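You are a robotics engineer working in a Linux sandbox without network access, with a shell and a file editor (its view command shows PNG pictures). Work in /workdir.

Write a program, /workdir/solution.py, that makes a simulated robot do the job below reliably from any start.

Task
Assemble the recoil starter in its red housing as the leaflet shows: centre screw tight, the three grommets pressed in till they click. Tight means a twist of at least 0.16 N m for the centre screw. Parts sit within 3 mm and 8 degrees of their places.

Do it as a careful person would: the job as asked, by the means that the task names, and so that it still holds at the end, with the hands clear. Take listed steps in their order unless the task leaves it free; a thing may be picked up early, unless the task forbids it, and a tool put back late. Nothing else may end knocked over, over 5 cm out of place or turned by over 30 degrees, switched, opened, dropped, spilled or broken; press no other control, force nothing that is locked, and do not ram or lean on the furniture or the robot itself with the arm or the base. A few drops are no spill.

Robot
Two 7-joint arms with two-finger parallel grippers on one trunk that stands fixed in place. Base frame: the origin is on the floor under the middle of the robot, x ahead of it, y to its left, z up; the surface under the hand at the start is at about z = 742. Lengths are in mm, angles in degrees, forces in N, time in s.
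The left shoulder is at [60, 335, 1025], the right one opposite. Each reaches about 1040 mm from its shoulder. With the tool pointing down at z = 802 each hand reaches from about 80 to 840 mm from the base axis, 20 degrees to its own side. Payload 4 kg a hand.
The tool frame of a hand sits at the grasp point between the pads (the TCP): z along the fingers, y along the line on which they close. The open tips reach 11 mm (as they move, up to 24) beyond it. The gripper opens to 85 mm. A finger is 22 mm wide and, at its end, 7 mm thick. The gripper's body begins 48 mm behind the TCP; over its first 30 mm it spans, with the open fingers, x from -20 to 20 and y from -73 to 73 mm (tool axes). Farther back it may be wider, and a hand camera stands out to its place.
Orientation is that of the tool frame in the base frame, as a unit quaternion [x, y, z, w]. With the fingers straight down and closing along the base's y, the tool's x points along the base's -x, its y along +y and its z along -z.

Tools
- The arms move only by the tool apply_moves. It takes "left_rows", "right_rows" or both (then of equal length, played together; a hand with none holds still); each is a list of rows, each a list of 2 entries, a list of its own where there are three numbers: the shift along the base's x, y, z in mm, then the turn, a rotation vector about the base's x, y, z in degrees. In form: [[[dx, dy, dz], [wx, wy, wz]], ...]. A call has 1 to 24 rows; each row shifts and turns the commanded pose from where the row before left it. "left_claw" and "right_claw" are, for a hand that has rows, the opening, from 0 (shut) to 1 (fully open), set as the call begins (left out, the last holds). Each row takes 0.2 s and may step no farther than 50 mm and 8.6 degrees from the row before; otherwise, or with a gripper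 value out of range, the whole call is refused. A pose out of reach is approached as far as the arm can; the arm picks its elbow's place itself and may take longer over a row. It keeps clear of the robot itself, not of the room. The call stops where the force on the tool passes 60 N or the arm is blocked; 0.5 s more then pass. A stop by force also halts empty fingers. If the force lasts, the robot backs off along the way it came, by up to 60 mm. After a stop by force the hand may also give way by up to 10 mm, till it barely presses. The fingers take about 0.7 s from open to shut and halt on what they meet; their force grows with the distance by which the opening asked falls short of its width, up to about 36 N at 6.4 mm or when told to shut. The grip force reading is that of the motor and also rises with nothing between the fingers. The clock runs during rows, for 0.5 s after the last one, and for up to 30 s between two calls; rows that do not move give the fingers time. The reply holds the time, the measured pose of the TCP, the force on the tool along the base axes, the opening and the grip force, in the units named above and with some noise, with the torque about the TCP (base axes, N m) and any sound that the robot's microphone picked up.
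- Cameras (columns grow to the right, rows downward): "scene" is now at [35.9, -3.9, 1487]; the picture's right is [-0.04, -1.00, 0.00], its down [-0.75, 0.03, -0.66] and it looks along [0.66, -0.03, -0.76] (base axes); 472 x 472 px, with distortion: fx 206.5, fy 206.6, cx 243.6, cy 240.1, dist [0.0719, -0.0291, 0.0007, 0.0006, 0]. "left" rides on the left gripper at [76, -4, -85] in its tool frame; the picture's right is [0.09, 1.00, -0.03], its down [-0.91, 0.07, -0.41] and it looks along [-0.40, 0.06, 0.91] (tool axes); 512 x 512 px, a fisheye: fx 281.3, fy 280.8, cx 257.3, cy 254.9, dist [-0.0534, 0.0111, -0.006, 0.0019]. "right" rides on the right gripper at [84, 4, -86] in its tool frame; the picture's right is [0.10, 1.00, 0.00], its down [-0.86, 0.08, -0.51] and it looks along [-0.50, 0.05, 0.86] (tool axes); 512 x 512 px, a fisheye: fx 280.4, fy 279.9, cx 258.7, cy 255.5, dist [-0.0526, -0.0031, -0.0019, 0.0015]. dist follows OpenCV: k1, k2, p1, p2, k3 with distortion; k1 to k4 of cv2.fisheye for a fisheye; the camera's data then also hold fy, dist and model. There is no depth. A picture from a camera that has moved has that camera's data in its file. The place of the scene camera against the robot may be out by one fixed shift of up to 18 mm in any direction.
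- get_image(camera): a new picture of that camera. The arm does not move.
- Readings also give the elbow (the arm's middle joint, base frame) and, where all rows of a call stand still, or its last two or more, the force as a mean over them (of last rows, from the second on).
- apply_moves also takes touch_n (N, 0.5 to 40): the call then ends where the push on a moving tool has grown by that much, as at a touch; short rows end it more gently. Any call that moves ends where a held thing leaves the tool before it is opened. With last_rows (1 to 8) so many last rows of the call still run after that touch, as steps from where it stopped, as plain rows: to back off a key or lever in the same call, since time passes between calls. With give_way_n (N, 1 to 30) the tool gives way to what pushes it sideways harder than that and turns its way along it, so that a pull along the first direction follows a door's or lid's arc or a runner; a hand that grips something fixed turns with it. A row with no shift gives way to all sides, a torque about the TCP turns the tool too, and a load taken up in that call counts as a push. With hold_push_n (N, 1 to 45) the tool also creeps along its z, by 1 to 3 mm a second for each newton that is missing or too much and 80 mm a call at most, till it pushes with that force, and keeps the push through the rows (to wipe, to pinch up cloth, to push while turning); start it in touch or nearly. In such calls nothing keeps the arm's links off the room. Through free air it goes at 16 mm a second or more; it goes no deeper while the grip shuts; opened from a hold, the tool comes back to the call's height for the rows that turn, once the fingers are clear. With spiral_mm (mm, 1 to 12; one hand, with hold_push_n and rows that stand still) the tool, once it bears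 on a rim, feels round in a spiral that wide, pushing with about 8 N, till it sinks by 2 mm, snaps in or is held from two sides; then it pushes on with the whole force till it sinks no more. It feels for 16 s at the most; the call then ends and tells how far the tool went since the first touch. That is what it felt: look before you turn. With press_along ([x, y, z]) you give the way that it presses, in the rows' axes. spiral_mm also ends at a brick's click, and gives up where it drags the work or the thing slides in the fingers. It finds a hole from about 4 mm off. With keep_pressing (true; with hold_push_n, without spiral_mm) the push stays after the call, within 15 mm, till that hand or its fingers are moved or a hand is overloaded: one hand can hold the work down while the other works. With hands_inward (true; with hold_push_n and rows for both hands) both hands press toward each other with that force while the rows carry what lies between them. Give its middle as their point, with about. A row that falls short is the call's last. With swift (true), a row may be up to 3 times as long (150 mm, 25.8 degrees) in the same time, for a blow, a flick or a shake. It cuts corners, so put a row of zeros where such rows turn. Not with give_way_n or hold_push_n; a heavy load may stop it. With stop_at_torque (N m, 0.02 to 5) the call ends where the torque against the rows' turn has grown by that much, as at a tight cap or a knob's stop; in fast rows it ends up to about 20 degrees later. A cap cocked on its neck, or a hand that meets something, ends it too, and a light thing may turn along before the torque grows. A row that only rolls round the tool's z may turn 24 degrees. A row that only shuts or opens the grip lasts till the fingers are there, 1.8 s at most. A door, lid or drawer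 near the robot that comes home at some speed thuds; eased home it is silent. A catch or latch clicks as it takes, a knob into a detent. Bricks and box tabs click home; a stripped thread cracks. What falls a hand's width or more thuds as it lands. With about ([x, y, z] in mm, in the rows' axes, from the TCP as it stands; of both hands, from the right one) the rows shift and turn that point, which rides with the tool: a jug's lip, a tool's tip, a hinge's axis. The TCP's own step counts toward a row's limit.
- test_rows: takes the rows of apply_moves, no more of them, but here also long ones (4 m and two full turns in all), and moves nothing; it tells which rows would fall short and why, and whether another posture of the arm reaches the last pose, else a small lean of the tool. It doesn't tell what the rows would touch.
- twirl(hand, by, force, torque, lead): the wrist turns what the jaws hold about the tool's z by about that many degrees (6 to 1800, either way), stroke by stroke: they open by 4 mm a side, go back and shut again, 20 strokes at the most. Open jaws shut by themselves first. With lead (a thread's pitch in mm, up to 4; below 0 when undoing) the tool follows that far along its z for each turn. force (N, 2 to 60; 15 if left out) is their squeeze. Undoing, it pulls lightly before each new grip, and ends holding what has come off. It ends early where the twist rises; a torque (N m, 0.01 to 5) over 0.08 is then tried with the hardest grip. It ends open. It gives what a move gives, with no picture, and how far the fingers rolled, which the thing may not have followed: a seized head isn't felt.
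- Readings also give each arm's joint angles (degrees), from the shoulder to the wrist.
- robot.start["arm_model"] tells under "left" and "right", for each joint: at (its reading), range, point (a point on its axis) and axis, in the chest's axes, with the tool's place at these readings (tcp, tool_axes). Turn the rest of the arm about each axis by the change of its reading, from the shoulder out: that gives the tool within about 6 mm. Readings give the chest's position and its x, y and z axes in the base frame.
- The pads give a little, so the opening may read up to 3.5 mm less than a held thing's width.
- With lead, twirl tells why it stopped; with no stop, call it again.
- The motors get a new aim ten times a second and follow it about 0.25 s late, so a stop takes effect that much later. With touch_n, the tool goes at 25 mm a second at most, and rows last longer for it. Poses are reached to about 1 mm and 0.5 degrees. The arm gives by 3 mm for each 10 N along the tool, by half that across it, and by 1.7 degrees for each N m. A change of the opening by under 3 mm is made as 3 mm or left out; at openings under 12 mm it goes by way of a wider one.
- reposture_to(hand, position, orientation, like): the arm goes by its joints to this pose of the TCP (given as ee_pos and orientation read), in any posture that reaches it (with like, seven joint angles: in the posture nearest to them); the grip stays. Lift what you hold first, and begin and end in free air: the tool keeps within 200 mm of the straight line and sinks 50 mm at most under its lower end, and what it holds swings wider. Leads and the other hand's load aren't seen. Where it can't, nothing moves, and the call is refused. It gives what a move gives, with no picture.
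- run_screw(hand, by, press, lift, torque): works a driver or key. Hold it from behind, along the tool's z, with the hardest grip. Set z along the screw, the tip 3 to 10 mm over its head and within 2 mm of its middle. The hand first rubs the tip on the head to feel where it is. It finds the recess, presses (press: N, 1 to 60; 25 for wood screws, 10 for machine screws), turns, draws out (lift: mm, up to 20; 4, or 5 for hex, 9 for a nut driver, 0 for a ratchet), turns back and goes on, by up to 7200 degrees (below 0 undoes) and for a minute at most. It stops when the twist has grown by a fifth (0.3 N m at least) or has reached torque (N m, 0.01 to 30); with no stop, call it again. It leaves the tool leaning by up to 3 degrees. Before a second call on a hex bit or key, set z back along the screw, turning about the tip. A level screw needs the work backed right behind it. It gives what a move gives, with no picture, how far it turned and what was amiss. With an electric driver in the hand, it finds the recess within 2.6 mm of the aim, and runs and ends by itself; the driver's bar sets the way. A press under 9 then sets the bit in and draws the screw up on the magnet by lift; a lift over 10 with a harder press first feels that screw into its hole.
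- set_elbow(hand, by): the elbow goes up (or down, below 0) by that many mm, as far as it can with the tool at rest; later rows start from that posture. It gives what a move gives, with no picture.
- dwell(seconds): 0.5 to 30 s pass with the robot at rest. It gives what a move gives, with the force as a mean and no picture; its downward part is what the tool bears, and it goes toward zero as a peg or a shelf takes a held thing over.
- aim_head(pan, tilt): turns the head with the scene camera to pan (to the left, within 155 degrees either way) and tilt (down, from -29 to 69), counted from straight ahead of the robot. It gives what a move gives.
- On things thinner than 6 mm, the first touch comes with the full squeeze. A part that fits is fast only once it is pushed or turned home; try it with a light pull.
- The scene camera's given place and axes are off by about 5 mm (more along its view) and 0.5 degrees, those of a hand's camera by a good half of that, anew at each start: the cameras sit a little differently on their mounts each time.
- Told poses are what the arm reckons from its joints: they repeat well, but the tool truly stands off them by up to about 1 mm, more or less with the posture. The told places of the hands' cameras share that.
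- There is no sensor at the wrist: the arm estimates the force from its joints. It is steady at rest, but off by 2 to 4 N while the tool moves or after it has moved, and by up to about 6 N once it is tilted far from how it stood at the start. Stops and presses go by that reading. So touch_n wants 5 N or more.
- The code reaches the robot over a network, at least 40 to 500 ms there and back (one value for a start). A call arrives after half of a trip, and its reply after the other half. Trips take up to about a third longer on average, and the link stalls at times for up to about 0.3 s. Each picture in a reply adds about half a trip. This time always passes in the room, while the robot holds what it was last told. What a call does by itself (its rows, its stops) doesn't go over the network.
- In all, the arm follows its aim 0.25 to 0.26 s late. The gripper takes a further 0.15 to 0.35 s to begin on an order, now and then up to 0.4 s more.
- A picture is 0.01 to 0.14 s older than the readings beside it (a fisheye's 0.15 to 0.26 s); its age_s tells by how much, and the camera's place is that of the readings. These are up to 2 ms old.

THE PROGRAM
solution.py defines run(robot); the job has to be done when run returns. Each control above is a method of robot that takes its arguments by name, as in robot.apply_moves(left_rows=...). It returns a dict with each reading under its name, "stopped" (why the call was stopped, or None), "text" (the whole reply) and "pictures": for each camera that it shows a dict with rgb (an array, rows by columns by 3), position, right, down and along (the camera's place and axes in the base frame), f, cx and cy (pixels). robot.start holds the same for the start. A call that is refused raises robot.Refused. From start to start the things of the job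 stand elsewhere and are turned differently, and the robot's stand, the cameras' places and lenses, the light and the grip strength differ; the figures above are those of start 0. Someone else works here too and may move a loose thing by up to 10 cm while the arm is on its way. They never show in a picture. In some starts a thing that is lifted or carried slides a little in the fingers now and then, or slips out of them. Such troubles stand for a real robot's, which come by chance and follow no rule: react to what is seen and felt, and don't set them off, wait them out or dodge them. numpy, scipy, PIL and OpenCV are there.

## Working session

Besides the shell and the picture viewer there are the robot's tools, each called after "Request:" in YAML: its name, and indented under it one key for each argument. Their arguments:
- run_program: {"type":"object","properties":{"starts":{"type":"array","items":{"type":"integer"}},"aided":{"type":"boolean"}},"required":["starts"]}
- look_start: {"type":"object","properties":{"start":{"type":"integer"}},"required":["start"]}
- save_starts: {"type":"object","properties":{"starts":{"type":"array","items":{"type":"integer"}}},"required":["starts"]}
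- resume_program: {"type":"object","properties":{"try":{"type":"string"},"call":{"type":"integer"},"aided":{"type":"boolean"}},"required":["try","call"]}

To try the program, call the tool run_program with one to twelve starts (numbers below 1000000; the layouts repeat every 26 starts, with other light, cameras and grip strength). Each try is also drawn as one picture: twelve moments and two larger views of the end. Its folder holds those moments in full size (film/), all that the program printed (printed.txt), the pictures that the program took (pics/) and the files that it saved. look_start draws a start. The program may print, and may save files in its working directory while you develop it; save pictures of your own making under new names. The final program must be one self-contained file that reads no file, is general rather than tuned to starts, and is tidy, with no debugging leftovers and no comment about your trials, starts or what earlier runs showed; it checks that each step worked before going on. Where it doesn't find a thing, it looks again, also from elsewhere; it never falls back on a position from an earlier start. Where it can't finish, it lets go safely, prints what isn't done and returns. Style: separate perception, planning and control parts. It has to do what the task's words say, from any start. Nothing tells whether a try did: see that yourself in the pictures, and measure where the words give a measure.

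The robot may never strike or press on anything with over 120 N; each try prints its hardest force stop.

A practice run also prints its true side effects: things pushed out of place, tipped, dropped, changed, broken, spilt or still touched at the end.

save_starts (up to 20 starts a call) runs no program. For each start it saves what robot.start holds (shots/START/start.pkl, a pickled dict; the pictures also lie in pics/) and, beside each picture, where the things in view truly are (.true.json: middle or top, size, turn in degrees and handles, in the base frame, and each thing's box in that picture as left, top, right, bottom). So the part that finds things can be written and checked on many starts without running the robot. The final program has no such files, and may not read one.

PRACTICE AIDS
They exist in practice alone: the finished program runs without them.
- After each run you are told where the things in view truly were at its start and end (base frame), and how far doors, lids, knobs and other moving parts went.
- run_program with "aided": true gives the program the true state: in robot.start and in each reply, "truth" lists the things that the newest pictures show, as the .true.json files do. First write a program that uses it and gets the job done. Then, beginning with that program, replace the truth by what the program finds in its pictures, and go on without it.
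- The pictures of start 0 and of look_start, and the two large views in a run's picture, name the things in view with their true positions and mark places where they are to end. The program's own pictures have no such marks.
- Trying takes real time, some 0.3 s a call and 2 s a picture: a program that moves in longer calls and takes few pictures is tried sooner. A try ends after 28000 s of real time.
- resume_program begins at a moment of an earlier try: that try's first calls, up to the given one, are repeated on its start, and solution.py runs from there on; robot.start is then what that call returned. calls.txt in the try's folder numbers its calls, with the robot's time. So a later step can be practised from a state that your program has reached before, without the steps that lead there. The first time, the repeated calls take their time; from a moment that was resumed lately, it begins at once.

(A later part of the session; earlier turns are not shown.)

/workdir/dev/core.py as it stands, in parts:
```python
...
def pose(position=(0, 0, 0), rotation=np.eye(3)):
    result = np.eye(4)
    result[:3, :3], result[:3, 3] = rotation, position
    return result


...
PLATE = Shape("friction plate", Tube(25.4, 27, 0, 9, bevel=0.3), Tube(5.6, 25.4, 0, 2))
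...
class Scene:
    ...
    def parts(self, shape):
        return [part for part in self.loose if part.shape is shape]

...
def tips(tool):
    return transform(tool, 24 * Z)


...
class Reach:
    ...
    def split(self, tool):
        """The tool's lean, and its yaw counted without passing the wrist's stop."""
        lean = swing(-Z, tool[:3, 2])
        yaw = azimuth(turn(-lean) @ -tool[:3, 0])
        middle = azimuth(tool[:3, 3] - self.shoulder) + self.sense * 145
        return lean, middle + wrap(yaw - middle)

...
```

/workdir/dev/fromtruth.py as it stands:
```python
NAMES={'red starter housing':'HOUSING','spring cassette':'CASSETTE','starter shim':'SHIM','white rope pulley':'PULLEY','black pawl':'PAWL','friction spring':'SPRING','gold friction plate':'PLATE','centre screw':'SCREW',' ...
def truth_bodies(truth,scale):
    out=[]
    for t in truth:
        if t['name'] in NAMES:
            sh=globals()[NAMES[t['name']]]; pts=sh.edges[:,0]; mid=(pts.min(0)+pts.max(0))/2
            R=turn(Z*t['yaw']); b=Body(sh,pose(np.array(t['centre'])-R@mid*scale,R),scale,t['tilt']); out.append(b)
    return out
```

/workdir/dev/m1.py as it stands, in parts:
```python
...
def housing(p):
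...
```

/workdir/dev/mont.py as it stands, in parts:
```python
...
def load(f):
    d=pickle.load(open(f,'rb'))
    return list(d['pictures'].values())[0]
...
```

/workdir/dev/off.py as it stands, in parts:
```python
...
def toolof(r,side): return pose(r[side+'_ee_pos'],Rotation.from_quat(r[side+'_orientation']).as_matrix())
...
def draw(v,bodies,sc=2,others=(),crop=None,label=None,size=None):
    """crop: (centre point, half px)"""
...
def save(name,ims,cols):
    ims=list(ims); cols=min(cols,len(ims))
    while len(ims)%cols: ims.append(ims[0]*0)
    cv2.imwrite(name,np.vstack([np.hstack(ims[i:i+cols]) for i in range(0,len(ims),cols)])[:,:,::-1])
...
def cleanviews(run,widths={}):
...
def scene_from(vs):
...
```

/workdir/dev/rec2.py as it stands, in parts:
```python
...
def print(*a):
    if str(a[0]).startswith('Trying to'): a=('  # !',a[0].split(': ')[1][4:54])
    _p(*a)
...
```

View /tmp/a.png

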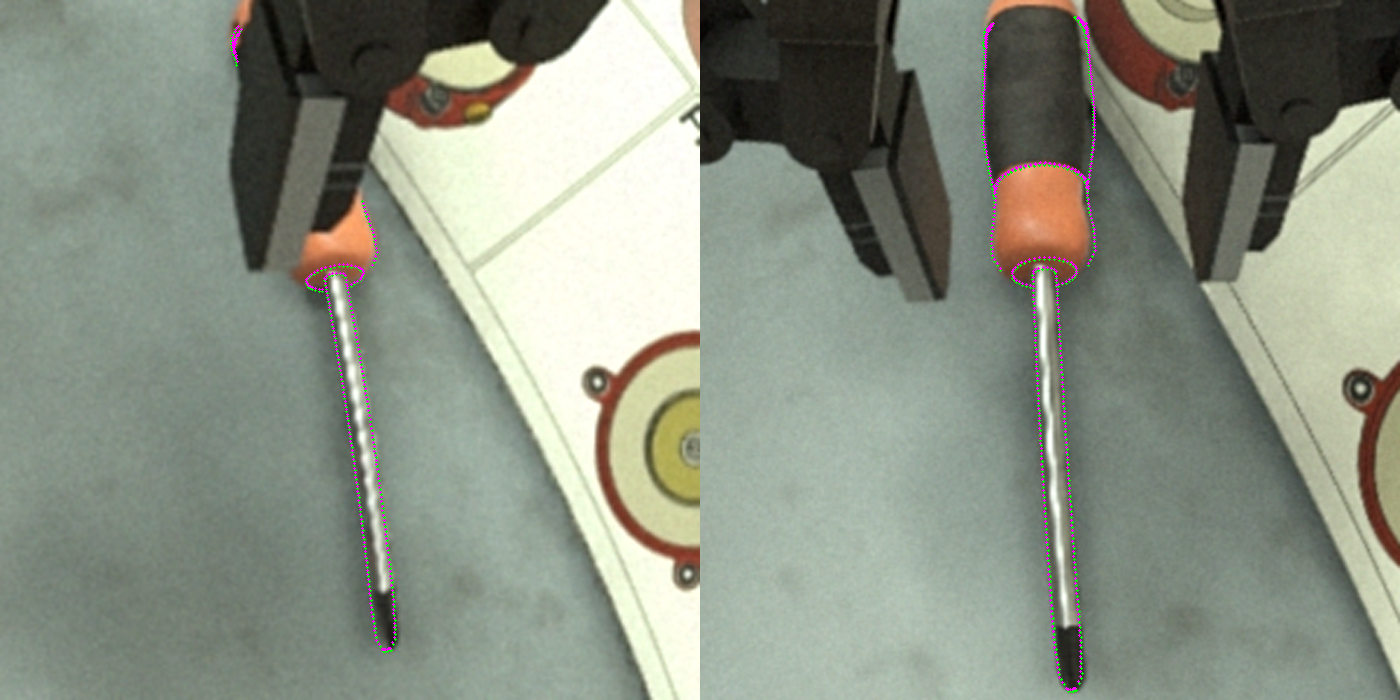

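```bash
cd /workdir && cat > dev/tl.py <<'EOF'
# tl.py RUN a b : picture numbers with the fingertips' place
import json,glob
from off import *
run=sys.argv[1]; st=pickle.load(open(f'/workdir/shots/{run.split("start")[1]}/start.pkl','rb'))
cam=lambda p:pose(p['position'],Rotation.from_matrix(np.array([p['right'],p['down'],p['along']],float).T).as_matrix())
F={int(f.split('/')[-1].split('_')[0]):f for f in glob.glob(f'/workdir/runs/{run}/pics/*.json')}; last=0
for i in sorted(F):
    if int(sys.argv[2])<=i<=int(sys.argv[3]):
        s=F[i].split('_')[-1][:-5]; t=cam(json.load(open(F[i])))@inv(inv(toolof(st,s))@cam(st['pictures'][s]))
        if tips(t)[2]<float(sys.argv[4]): print(f'{i}{s[0]}',*tips(t).round().astype(int),end='; ')
EOF
./py dev/tl.py 047_start13 200 330 815; echo; ./py dev/tl.py 047_start15 0 480 815; echo; ./py dev/tl.py 047_start16 230 480 815
```

```text
200r 565 29 808; 207r 610 -168 778; 216r 611 -169 754; 221r 591 22 795; 232r 591 21 795; 240r 591 22 804; 263l 470 108 765; 270l 464 109 741; 275l 590 22 794; 285l 590 22 806; 293r 652 -154 782; 302r 652 -154 757; 307r 591 20 800; 326r 591 22 805; 
35l 460 116 767; 42l 460 116 744; 118l 453 119 768; 129l 453 118 743; 135l 604 75 795; 148l 605 74 773; 156r 606 -93 780; 165r 607 -93 754; 170r 607 74 792; 183r 607 74 791; 191l 615 203 775; 197l 616 203 750; 202l 607 75 803; 212l 607 74 793; 221r 656 -85 781; 242r 646 -130 780; 253r 646 -129 754; 259r 624 53 793; 268r 625 55 780; 271r 624 55 808; 278r 673 -66 778; 287r 673 -66 754; 292r 589 95 794; 306r 589 95 780; 309r 589 94 808; 316r 592 -143 778; 326r 591 -144 756; 348r 621 -8 770; 362r 622 -8 745; 367r 606 75 797; 378r 607 76 805; 385l 468 301 764; 393l 468 302 740; 416l 466 299 765; 435l 467 301 765; 444l 468 300 740; 449l 607 75 795; 461l 607 75 810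; 469r 685 -112 783; 479r 685 -113 758; 
235l 544 116 799; 245l 544 116 785; 248l 546 117 785; 251l 545 116 815; 259r 656 -79 784; 267r 657 -78 760; 273r 560 95 799; 282r 559 96 808; 290l 460 326 769; 300l 458 327 745; 306l 558 97 799; 321l 560 96 812; 328r 670 -114 789; 337r 670 -116 764; 342r 560 97 805; 396l 560 93 799; 401l 566 97 807; 409l 566 97 807; 424l 566 97 807; 436l 567 98 807; 447l 562 95 809; 464l 561 96 809; 479l 561 95 809; 
```

```bash
cd /workdir && cat > /tmp/q.py <<'EOF'
from off import *
import core
V,st=cleanviews('047_start13'); ks=list(V); print([k for k in ks if 240<k<272])
sc=scene_from([V[k] for k in ks[:9]]); print(sc.floor,sc.housing.scale,[(b.position,round(b.tilt),round(b.support,2)) for b in sc.parts(PLATE)])
ims=[draw(V[k],sc.parts(PLATE),crop=(sc.parts(PLATE)[0].middle,70),size=280) for k in ks[:3]]
V,st=cleanviews('047_start15'); ks=list(V); print([k for k in ks if 42<k<130],[k for k in ks if 393<k<445])
ims+=[draw(V[k],[],crop=((456,117,750),70),size=280) for k in [k for k in ks if 42<k<130][::4][:7]]
ims+=[draw(V[k],[],crop=((468,301,750),80),size=280) for k in [k for k in ks if 393<k<420][::2][:5]]
save('/tmp/a.png',ims,5)
EOF
./py /tmp/q.py
```

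```text
[242, 247, 249, 251, 255, 257, 259, 261, 263, 270]
741.257655116211 0.9374412099592667 [(array([464.4 , 109.45, 738.35]), 0, np.float32(0.68))]
[50, 53, 55, 58, 60, 62, 65, 67, 69, 72, 74, 76, 79, 81, 83, 86, 88, 90, 93, 95, 97, 103, 105, 107, 110, 112, 114, 116, 118, 129] [401, 403, 405, 407, 409, 411, 414, 416, 421, 423, 425, 427, 429, 431, 433, 435, 444]
```

View /tmp/a.png

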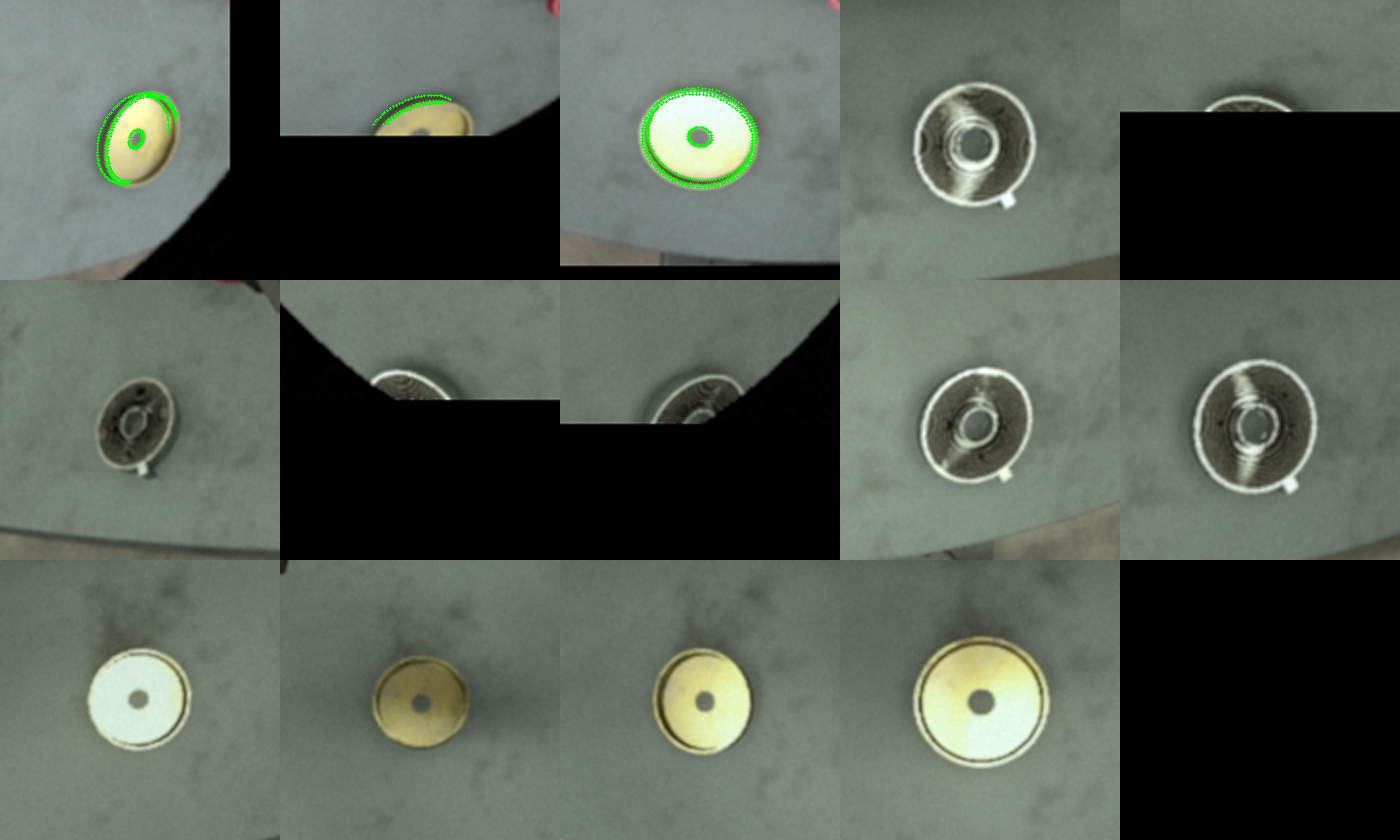

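```bash
cd /workdir; ls; wc -l src/*; cat src/50_task.py
```

```text
__pycache__
dev
final.sh
mk.sh
pics
py
runs
shots
solution.py
src
start0
   376 src/10_geometry.py
   310 src/20_vision.py
   414 src/25_scene.py
   509 src/30_planning.py
   205 src/40_control.py
   558 src/50_task.py
  2372 total

# =============================================================================
# Control: the job
# =============================================================================

ATTEMPTS = 10
# Under this push, the housing's friction on the bench holds about twice the twist that the screw needs.
DRIVING_PUSH = 23.0
PARKED_JOINTS = (-40, 16, -42, 103, 12, 67, 158)
SURVEY = (((550, 300), (650, 200), (570, 80)), ((570, 0), (670, -100), (570, -180)))
PECKS = ((0, 0), (0, 0), (1.1, 0), (-1.1, 0), (0, 0.9), (0, -0.9), (2.1, 0), (-2.1, 0))
SURVEY_SHIFTS = ((0, 0), (-60, -40), (40, 50))


class Job:
    def __init__(self, robot):
        self.arms = [Arm(robot, "left"), Arm(robot, "right")]
        self.arm = None
        self.scene = Scene()
        self.last_seen = None
        self.grasp = None
        self.driver_home = None
        self.failures = 0

    # ---- Looking ----

    @property
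    def clear_height(self):
        return self.scene.floor + (240 if self.arm and self.arm.load and self.arm.load.shape is DRIVER else 82)

    def park(self, arm):
        aside = pose((420, 380 * arm.reach.sense, 1000), attitude(15 * arm.reach.sense))
        arm.travel(aside, self.clear_height + 40, None if arm.load else FULL_OPENING)
        arm.take_posture(aside, PARKED_JOINTS)

    def use(self, arm):
        """Readies an arm for work, with the other one out of its way."""
        if arm is not self.arm:
            self.park(next(other for other in self.arms if other is not arm))
            self.arm = arm
        if arm.tangled:
            self.park(arm)
        return arm

    def use_nearest(self, point):
        change = self.arm is None or not self.arm.load and point[1] * self.arm.reach.sense < -90
        return self.use(self.arms[int(point[1] < 0)] if change else self.arm)

    def look_down(self, point, height, opening=FULL_OPENING):
        """A view with the camera about over the point and the hand this high above the bench."""
        arm = self.arm
        target = pose((min(point[0] + 50, 730), point[1], self.scene.floor + height), attitude(0))
        arm.travel(raised(target, self.clear_height), self.clear_height + 20, None if arm.load else opening)
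        return arm.look()

    def look_round(self, point, height, count=2, width=1.0):
        """Views of the point from its left, its right and its front."""
        self.use_nearest(point)
        offsets = width * height * np.array([(0.1, 0.36, 0), (0.1, -0.36, 0), (-0.43, 0, 0)])
        return [self.look_down(point + offset, height) for offset in offsets[:count]]

    def study(self, near, opening=None):
        """Two close views of the spot under a pose, ending at that pose."""
        arm, high = self.arm, raised(near, self.clear_height)
        arm.travel(second_viewpoint(arm.reach, high), self.clear_height, opening)
        first = arm.look()
        arm.travel(near, self.clear_height)
        return [first, arm.look()]

    def survey(self):
        """Finds the housing, the tray and the things that lie as they were laid out."""
        scene, views, shift = self.scene, [], SURVEY_SHIFTS[self.failures % len(SURVEY_SHIFTS)]
        for arm, spots in zip(self.arms, SURVEY):
            self.park(self.use(arm))
            views += [self.look_down(np.add(spot, shift), 173, opening) for spot, opening in zip(spots, (55, 70, 85))]
            arm.calibrate(views[-3:])
        if not (scene.find_housing(views) and scene.find_tray(views[3:])):
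            scene.housing = None
            raise Trouble("the housing and the tray were not found")
        for shape in (PULLEY, CASSETTE, PLATE):
            scene.find_laid_out(views[:3], shape, scene.housing.position + 180 * Y, 330)
        close = [self.look_down(scene.tray.point(along * Y), 115) for along in (-60, 0, 60)]
        for shape in (*[GROMMET] * 3, PAWL, PAWL, SHIM, SPRING, SCREW):
            scene.find_laid_out(close, shape, scene.tray.position, 130)
        scene.find_driver(views[1:5], scene.housing.position, 280)
        scene.record, scene.surveyed = views + close, list(scene.loose)

    def search(self, shape, spot, pitch):
        """Looks for a thing round one spot.  Tells whether it is there."""
        scene = self.scene
        views = self.look_round(spot + 12 * self.failures * bearing(110 * self.failures), 0.77 * pitch, 3)
        if shape is DRIVER:
            return scene.find_driver(views, spot, 280)
        return any(scene.confirm(self.look_round(stray.middle, 0.65 * pitch, 3, 2), stray)
                   for stray in scene.strays(views, shape, spot, 0.85 * pitch))

    def find(self, shape):
        """The loose things of this shape.  If one is missing, looks for it, outward from where it was last seen."""
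        scene, large = self.scene, shape in (DRIVER, PULLEY, CASSETTE, PLATE)
        home, pitch = (scene.housing.position + 150 * Y, 210) if large else (scene.tray.position, 150)
        needed = max(1, [step.shape for step in (STACK + MOUNTS)[len(scene.seated):]].count(shape))

        def search_layout():
            if shape is not DRIVER:
                scene.find_laid_out(self.look_round(home, 0.8 * pitch, 3), shape, home, 330 if large else 130)

        if len(scene.parts(shape)) < needed and self.last_seen is None:
            search_layout()
        if len(scene.parts(shape)) < needed:
            start = home if self.last_seen is None else self.last_seen
            spots = [start + pitch * np.array([x, y, 0]) for x, y in product((0, -0.8, 0.8), (0, -1, 1, 2))]
            spots = sorted((spot for spot in spots if scene.covers(spot, 15)), key=lambda spot: norm(spot - start))
            for spot in spots[:1] if scene.parts(shape) else spots:
                if self.search(shape, spot, pitch):
                    break
        if not scene.parts(shape):
            search_layout()
        if not scene.parts(shape):
            scene.doubted.clear()
            raise Lost(f"the {shape.name} was not found")
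        return scene.parts(shape)

    def follow_part(self, views, part):
        self.last_seen = part.middle
        seen = self.scene.follow_part(views, part)
        if seen is None:
            self.scene.doubted.append(part)
            raise Trouble(f"the {part.shape.name} is no longer where it was")
        return seen

    def follow_housing(self, views):
        """Tells whether the views show the housing about where it was.  If not, finds it anew."""
        scene = self.scene
        if scene.follow_housing(views):
            return True
        for shift in (0 * X, -80 * X, 90 * Y, -90 * Y):
            if scene.find_housing(self.look_round(scene.housing.position + shift, 190)):
                return False
        raise Trouble("the housing was not found")

    # ---- Fitting the parts ----

    def approach(self, step, detour_cost):
        """Chooses a part and an arm, goes over the part, and plans the grasp by a close look."""
        def plan(arm, part):
            return plan_fitting(arm.reach, self.scene, part, step, detour_cost)

        options = [(arm, part, plan(arm, part)) for part in self.find(step.shape) for arm in self.arms]
        arm, part, grasp = min(options, key=lambda o: o[2].cost - o[0].reach.sense * o[1].position[1] / 100)
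        self.last_seen = part.middle
        if grasp.pick is not None:
            self.use(arm)
            part = self.follow_part(self.study(shifted(righted(grasp.pick, 20), 25 * Z), grasp.opening + 25), part)
            grasp = plan(arm, part)
        if grasp.pick is None:
            self.scene.loose.remove(part)
            self.scene.doubted.append(part)
            raise Trouble(f"the {step.shape.name} cannot be gripped as it lies")
        print('  grasp', arm.side, round(grasp.cost, 1), *[np.round(np.hstack(arm.reach.split(t))[[0, 1, 3]]) for t in (grasp.pick, grasp.place)], part.local(transform(grasp.pick, Z * tip_reach(grasp.width))), round(grasp.opening - grasp.width), grasp.detour)  #D
        return part, grasp

    def drag(self, part, grasp):
        """From just over the part: slides it along with shut fingertips on its top."""
        arm = self.arm
        self.scene.loose.remove(part)
        arm.travel(shifted(grasp.pick, 15 * Z), self.scene.floor + 45, 0)
        arm.settle(shifted(grasp.pick, 6 * Z), 0.6)
        if arm.lower(grasp.pick[2, 3] - 9):
            arm.press(8)
            arm.move(arm.reach.leaned(shifted(arm.aim, grasp.shove)), step=3, rest=1)
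            self.last_seen = part.middle + grasp.shove
        arm.lift_off(20)

    def grip(self, part, grasp):
        """From just over the part: shuts the fingers on it and lifts it."""
        arm, self.grasp = self.arm, grasp
        pick, hover = arm.reach.leaned(grasp.pick), 24 if part.shape is DRIVER else 14
        self.scene.loose.remove(part)
        self.scene.doubted.append(part)
        self.scene.failed_picks.append(grasp.pick)
        arm.travel(shifted(pick, (hover + 7) * Z), self.scene.floor + 45, grasp.opening)
        arm.settle(shifted(pick, hover * Z), 0.5)
        touched = arm.lower(pick[2, 3] - (5 if grasp.push else 0))
        print('  down', touched, tips(arm.tool) - tips(pick))  #D
        if touched and arm.tool[2, 3] > pick[2, 3] + 2.5:
            raise Trouble(f"the fingers met something over the {part.shape.name}")
        if grasp.push:
            arm.press(grasp.push)
        arm.wait(6, 0)
        view = arm.look()
        print('  width', round(arm.width - grasp.width, 1))  #D
        if not -3.5 < arm.width - grasp.width < 2.5:
            raise Trouble(f"the fingers missed the {part.shape.name}")
        self.scene.doubted, self.scene.failed_picks = [], []
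        arm.load = part.carried(inv(view.tool)).moved(-Y * transform(inv(view.tool), tips(pick))[1])
        self.check_load([view])
        aside = way_out(part, self.scene.loose)
        if aside.any():
            print('  aside', aside)  #D
            arm.lift_off(1.2)
            arm.move(shifted(arm.aim, aside), step=2, rest=1)
        arm.lift_off(20)

    def check_load(self, views):
        """Updates the held thing's pose in the fingers by the last of the views."""
        arm, view = self.arm, views[-1]
        if arm.width < max(self.grasp.width - 6, 2):
            raise Dropped(f"the {arm.load.shape.name} slipped out of the fingers")
        view.held = []
        load = in_fingers(view, arm.load.carried(view.tool)).carried(inv(view.tool))
        print('  load', load.position - arm.load.position, turn_vector(load.frame @ inv(arm.load.frame)), round(load.support, 2), arm.width)  #D
        arm.load = load
        for view in views:
            view.held = [load.carried(view.tool)]

    def insert(self, step):
        arm, scene, lead = self.arm, self.scene, step.lead * self.scene.housing.scale

        def placing():
            return placing_pose(arm.reach, arm.load, scene.seat(step), self.grasp.place, lead)

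        for count, peck in enumerate(PECKS):
            views = self.study(shifted(placing(), (lead + 10) * Z))
            self.check_load(views)
            if arm.tangled or not self.follow_housing(views):
                self.use(arm)
                continue
            if step.base is PULLEY:
                scene.follow_pulley(views)
            place = placing()
            aside = turn(Z * arm.reach.split(place)[1]) @ (*peck, 0)
            arm.settle(shifted(place, aside + (lead + 3) * Z), 0.3)
            arm.lower(place[2, 3] - 1.5, step=1.5)
            print('  insert', tips(arm.tool) - tips(place), round(arm.push), 'call', len(arm.robot.log) - 1)  #D
            if arm.tool[2, 3] - place[2, 3] < self.grasp.slack + 1.2 + 0.25 * count:
                return
            arm.lift_off(10)
        raise Trouble(f"the {step.shape.name} does not go in")

    def straighten_pulley(self):
        """Turns the pulley back by the held pawl, if fitting the pawl has turned it."""
        arm, scene = self.arm, self.scene
        arm.lift_off(0.8)
        for _ in range(2):
            yaw = scene.follow_pulley([arm.look()])
            if abs(yaw) < 2.5:
                break
            arm.move(turned(arm.aim, -yaw * Z, scene.housing.position), step=1, rest=2)

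    def in_place(self, step):
        """Tells whether views from above show the part of this step in its seat."""
        views = self.look_round(self.scene.seat(step).position, 110)
        return self.follow_housing(views) and self.scene.sits(views, step)

    def inspect(self, step):
        """Backs away from the part of this step, and tells whether it is seen in its seat."""
        arm = self.arm
        arm.rise(30, rest=2)
        views = [arm.look()]
        arm.travel(second_viewpoint(arm.reach, raised(arm.aim, self.clear_height)), self.clear_height, FULL_OPENING)
        views.append(arm.look())
        return self.follow_housing(views) and self.scene.sits(views, step) or self.in_place(step)

    def fit_part(self, step):
        seat = self.scene.seat(step).position
        if self.last_seen is None or norm((self.last_seen - seat)[:2]) > 15 or not self.in_place(step):
            self.bring(step)
        self.scene.enter(step)

    def bring(self, step):
        for detour_cost in (35, 40, 45, 50, 55, 60, 70, 100, np.inf):
            part, grasp = self.approach(step, detour_cost)
            if not grasp.width:
                self.drag(part, grasp)
                continue
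            self.grip(part, grasp)
            if not grasp.detour:
                break
            self.put_down(grasp.place, self.clear_height, grasp.shove)
        for arm in self.arms:
            arm.sounds.clear()
        self.insert(step)
        if step.base is PULLEY:
            self.straighten_pulley()
        self.arm.release(self.grasp.opening)
        self.last_seen = self.scene.seat(step).position
        if not self.inspect(step):
            raise Trouble(f"the {step.shape.name} does not sit in its place")

    # ---- The screw ----

    def housing_turn(self):
        """How far the housing has turned clockwise since it was last seen."""
        before = self.scene.housing.yaw
        if not self.scene.follow_housing([self.arm.look()]):
            raise Trouble("the housing has moved")
        return wrap(before - self.scene.housing.yaw, 120)

    def turn_housing(self, heading):
        """Takes the push off the held screw, so that the housing turns easily, and turns it back to the heading."""
        arm = self.arm
        arm.lift_off(0)
        arm.move(turned(arm.aim, Z * np.clip(wrap(heading - self.scene.housing.yaw), 0, 45), arm.point), rest=2)
        print('  turned back', self.housing_turn(), arm.push)  #D

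    def run_down(self):
        """Runs the screw down with the fingers, stroke by stroke, till it takes the housing along."""
        scene = self.scene

        def on_flange(arm, height):
            point = scene.housing.point(FLANGE_HOME * Z) + height * Z
            yaw = azimuth(point - arm.reach.shoulder) + (195 if arm.side == "left" else 5)
            return arm.reach.leaned(pose(point + 24 * Z, attitude(yaw)))

        def drawback(arm):
            return round(angle_between(-Z, on_flange(arm, 7)[:3, 2])), arm is not self.arm

        arm = self.use(min(self.arms, key=drawback))
        heights, opening, heading = [8.0], 10 * scene.housing.scale + HEAD_PLAY, scene.housing.yaw
        for _ in range(22):
            arm.travel(on_flange(arm, heights[-1] + 12), 0 if len(heights) > 1 else self.clear_height, opening)
            if not self.follow_housing([arm.look()]):
                raise Trouble("the housing has moved")
            arm.settle(on_flange(arm, heights[-1] + 6), 0.8)
            home = on_flange(arm, 0)[2, 3]
            if not arm.lower(home - 4, step=1.5):
                raise Trouble("the fingers do not meet the screw")
            heights.append(arm.tool[2, 3] - home)
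            spot = arm.press(9)
            arm.wait(5, 0)
            print('  stroke', round(heights[-1], 1), arm.width, round(arm.push))  #D
            seated = len(heights) > 6 and max(heights[-5:]) < 1.5 and heights[-5] - heights[-1] < 0.6
            for angle in () if arm.width < 7 else [100] * 2 if heights[-1] > 1.8 else [33] * 6:
                arm.bear(9, spot, angle)
                if angle < 60 and self.housing_turn() > 4:
                    self.turn_housing(heading + 5)
                    seated = True
                    break
            arm.release(opening)
            arm.lift_off(10)
            if seated:
                return
        raise Trouble("the screw does not run down")

    def take_driver(self, driver, slant, most_roll, hold=BY_HANDLE):
        arm = self.use(self.arms[0])
        pick = driver_grip(arm.reach, driver, slant, most_roll, hold)
        if pick is not None:
            above = shifted(pick, 45 * Z)
            arm.travel(shifted(above, (-80, 0, 40)), self.clear_height + 20, BY_HANDLE.opening)
            views = [arm.look()]
            arm.travel(above, self.clear_height)
            driver = self.follow_part([*views, arm.look()], driver)
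            pick = driver_grip(arm.reach, driver, slant, most_roll + 4, hold)
        if pick is None:
            raise Trouble("the screwdriver is out of reach")
        print('  driver grip', *arm.reach.split(pick), round(arm.reach.spare(pick)), round(driver.scale, 3), hold.along)  #D
        self.grip(driver, Grasp(0, pick, pick, hold.width * driver.scale, hold.opening))
        self.driver_home = self.driver_home or driver

    def shift_driver(self, driver, target):
        """Takes the screwdriver from above, where the arm reaches farthest, and lays it at the target."""
        reach = self.arms[0].reach
        holds = sorted((BY_HANDLE, BY_SHAFT), key=lambda hold: -hold.room(self.scene, driver))
        for hold, slant in product(holds, (82, -82)):
            place = driver_grip(reach, target, slant, 32, hold)
            if place is not None and driver_grip(reach, driver, slant, 28, hold) is not None:
                self.take_driver(driver, slant, 28, hold)
                return self.put_down(place, 0 if lies_near(driver, target, 50, 35) else self.scene.floor + 110)
        raise Trouble("the screwdriver is out of reach")

    def find_driver(self):
        """Looks for the screwdriver afresh, beginning where it was last seen."""
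        for driver in self.scene.parts(DRIVER):
            self.scene.loose.remove(driver)
            self.last_seen = driver.middle
        return self.find(DRIVER)[0]

    def fetch_driver(self):
        if self.failures:
            self.follow_housing(self.look_round(self.scene.housing.position, 130))
        driver, home = self.find_driver(), self.driver_home
        astray = home and not lies_near(driver, home, 60, 35)
        handy = handy_place(self.arms[0].reach, self.scene, home if astray else driver)
        if handy is None:
            raise Trouble("there is no room to take up the screwdriver")
        if handy.apart(driver) > 0.1:
            print('  shift driver', handy.middle - driver.middle, round(angle_between(handy.axis, driver.axis)))  #D
            self.shift_driver(driver, handy)
            driver = self.find_driver()
        self.take_driver(driver, DRIVER_SLANT, 16)

    def set_tip(self, peck):
        """Stands the screwdriver in the screw's recess, at the beginning of a stroke.  Gives the stroke's length."""
        arm, scene, views = self.arm, self.scene, []
        head = scene.housing.point((FLANGE_HOME + 4) * Z)
        first, last = driving_sweep(arm.reach, arm.load, head)
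        for yaw in (first - 70, first):
            upright = views or arm.held.tilt < 15
            arm.travel(driving_pose(arm.load, head + 25 * Z, yaw), 0 if upright else self.clear_height)
            views.append(arm.look())
        self.check_load(views)
        if arm.load.support < 0.44 - 0.04 * self.failures:
            raise Trouble("the screwdriver has slid in the fingers")
        if not self.follow_housing(views):
            return 0
        head = scene.housing.point((FLANGE_HOME + 4) * Z)
        arm.settle(driving_pose(arm.load, head + turn(Z * first) @ (*peck, 4), first), 0.4)
        touched = arm.lower(arm.tool[2, 3] - 14, step=1.5)
        print('  tip', touched, arm.point - head, round(first), round(last), 'call', len(arm.robot.log) - 1)  #D
        return first - last if touched else 0

    def tighten(self):
        """Turns the screw with the screwdriver till the housing, pressed on the bench, turns along."""
        self.fetch_driver()
        arm = self.arm
        for peck in PECKS[:6]:
            sweep = self.set_tip(np.multiply(peck, 2))
            if not sweep:
                continue
            spot, following = arm.press(DRIVING_PUSH), 0
            for _ in range(int(sweep / 8)):
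                if arm.wrist_play < 10 or following == 2:
                    break
                arm.bear(DRIVING_PUSH, spot, 8)
                following = following + 1 if self.housing_turn() > 4 and arm.push > 0.7 * DRIVING_PUSH else 0
                print('  drive', arm.point - spot, round(arm.push), arm.sounds)  #D
            arm.lift_off(25)
            if following == 2:
                return
        raise Trouble("the screw does not come tight")

    def return_driver(self):
        """Lays the screwdriver down, and sees to it that it lies about as it did at first."""
        if self.arm.load:
            self.put_down(self.grasp.pick, self.clear_height)
        for _ in range(3):
            driver, home = self.find_driver(), self.driver_home
            print('  driver off', driver.middle - home.middle, angle_between(driver.axis, home.axis))  #D
            if lies_near(driver, home, 32, 22):
                return
            self.shift_driver(driver, home)
        raise Trouble("the screwdriver does not stay in its place")

    # ---- The grommets ----

    def press_grommet(self, step):
        """Presses a grommet home with shut fingers, while the other hand keeps the housing from tipping."""
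        scene = self.scene
        presser, holder = self.arms[::1 if scene.seat(step).position[1] > scene.housing.position[1] else -1]

        def poses():
            return pressing_poses(presser.reach, holder.reach, scene.housing, scene.seat(step))

        def clicked():
            return any(arm.heard("snap", "click") for arm in self.arms)

        if clicked():
            return
        self.use(presser)
        if not self.follow_housing([self.look_down(scene.housing.position + side * Y, 120) for side in (40, -40)]):
            raise Trouble("the housing has moved")
        try:
            for arm, tool in zip((presser, holder), poses()):
                arm.travel(shifted(tool, 14 * Z), self.clear_height, 0)
                arm.settle(shifted(tool, 7 * Z), 1.0)
                print('  over', arm.side, np.round(np.hstack(arm.reach.split(tool))), arm.point - tips(tool))  #D
            for arm, push in ((holder, 16), (presser, 10)):
                if not arm.lower(arm.tool[2, 3] - 12):
                    raise Trouble("the housing has moved")
                spot = arm.press(push)
            for _ in range(14):
                print('  press', presser.point - tips(poses()[0]), presser.force.round(), presser.reply[holder.side + '_contact_force'], extra(presser.reply))  #D
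                if clicked() or presser.push > 48:
                    break
                presser.bear(52, spot)
        finally:
            for arm in (presser, holder):
                arm.lift_off(25)
            self.park(holder)
        if not clicked():
            raise Trouble("the grommet has not clicked")

    # ---- Putting it together ----

    def put_down(self, tool, height, shove=None):
        """Lays the held thing down with the tool at this pose.  A shove then pushes it on with one finger."""
        arm = self.arm
        arm.travel(shifted(tool, 12 * Z), height)
        if shove is not None:
            arm.settle(arm.reach.leaned(shifted(tool, 5 * Z)), 0.8)
        arm.lower(tool[2, 3] - (1 if shove is None else 0))
        self.last_seen = arm.held.middle
        if shove is None:
            arm.release(self.grasp.opening)
        else:
            arm.release(arm.width + 14)
            arm.move(shifted(arm.aim, shove), step=2, rest=2)
        arm.rise(45)

    def empty_hand(self):
        """Lays down what the hand still holds, where it was taken from."""
        arm = self.arm
        if arm.load and arm.width > 3:
            arm.wait()
            if arm.width > 3:
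                self.put_down(self.grasp.pick, self.clear_height)

    def let_go(self):
        arm = self.arm
        if arm.load:
            self.last_seen = arm.held.middle
        arm.release(arm.width + 7)
        arm.lift_off(30)
        if self.failures > 1:
            self.park(arm)

    def succeeds(self, name, action, *arguments):
        """Tries an action once.  Pictures that leave nothing to work with count as trouble, too."""
        try:
            action(*arguments)
        except (Trouble, ValueError, IndexError) as trouble:
            print(f"Trying to {name}: {trouble}.")
            if not isinstance(trouble, Trouble): import traceback; print('  BUG', traceback.format_exc())  #D
            self.failures += 4 if isinstance(trouble, Lost) else 1
            return False
        return True

    def attempt(self, name, action, *arguments):
        """Tries an action till it works.  Tells whether it did."""
        self.last_seen, self.failures = None, 0
        while self.failures < ATTEMPTS:
            print('==', name, len(self.arms[0].robot.log) - 1)  #D
            if self.succeeds(name, action, *arguments):
                return True
            self.succeeds("empty the hand", self.empty_hand)
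            self.succeeds("let go", self.let_go)
        return False

    def run(self):
        tasks = [("find the parts", self.survey),
                 *((f"fit the {step.shape.name}", self.fit_part, step) for step in STACK),
                 ("run the screw down", self.run_down),
                 ("tighten the screw", self.tighten),
                 ("put the screwdriver back", self.return_driver)]
        for number, step in enumerate(MOUNTS, 1):
            tasks += [(f"fit grommet {number}", self.fit_part, step),
                      (f"press grommet {number} in", self.press_grommet, step)]
        while tasks and self.attempt(*tasks[0]):
            tasks.pop(0)
        final_views(self)  #D
        for arm in self.arms:
            self.succeeds(f"park the {arm.side} arm", self.park, arm)
        print("Not done: " + ", ".join(task[0] for task in tasks) + "." if tasks else "The starter is assembled.")


def run(robot):
    Job(robot).run()
```

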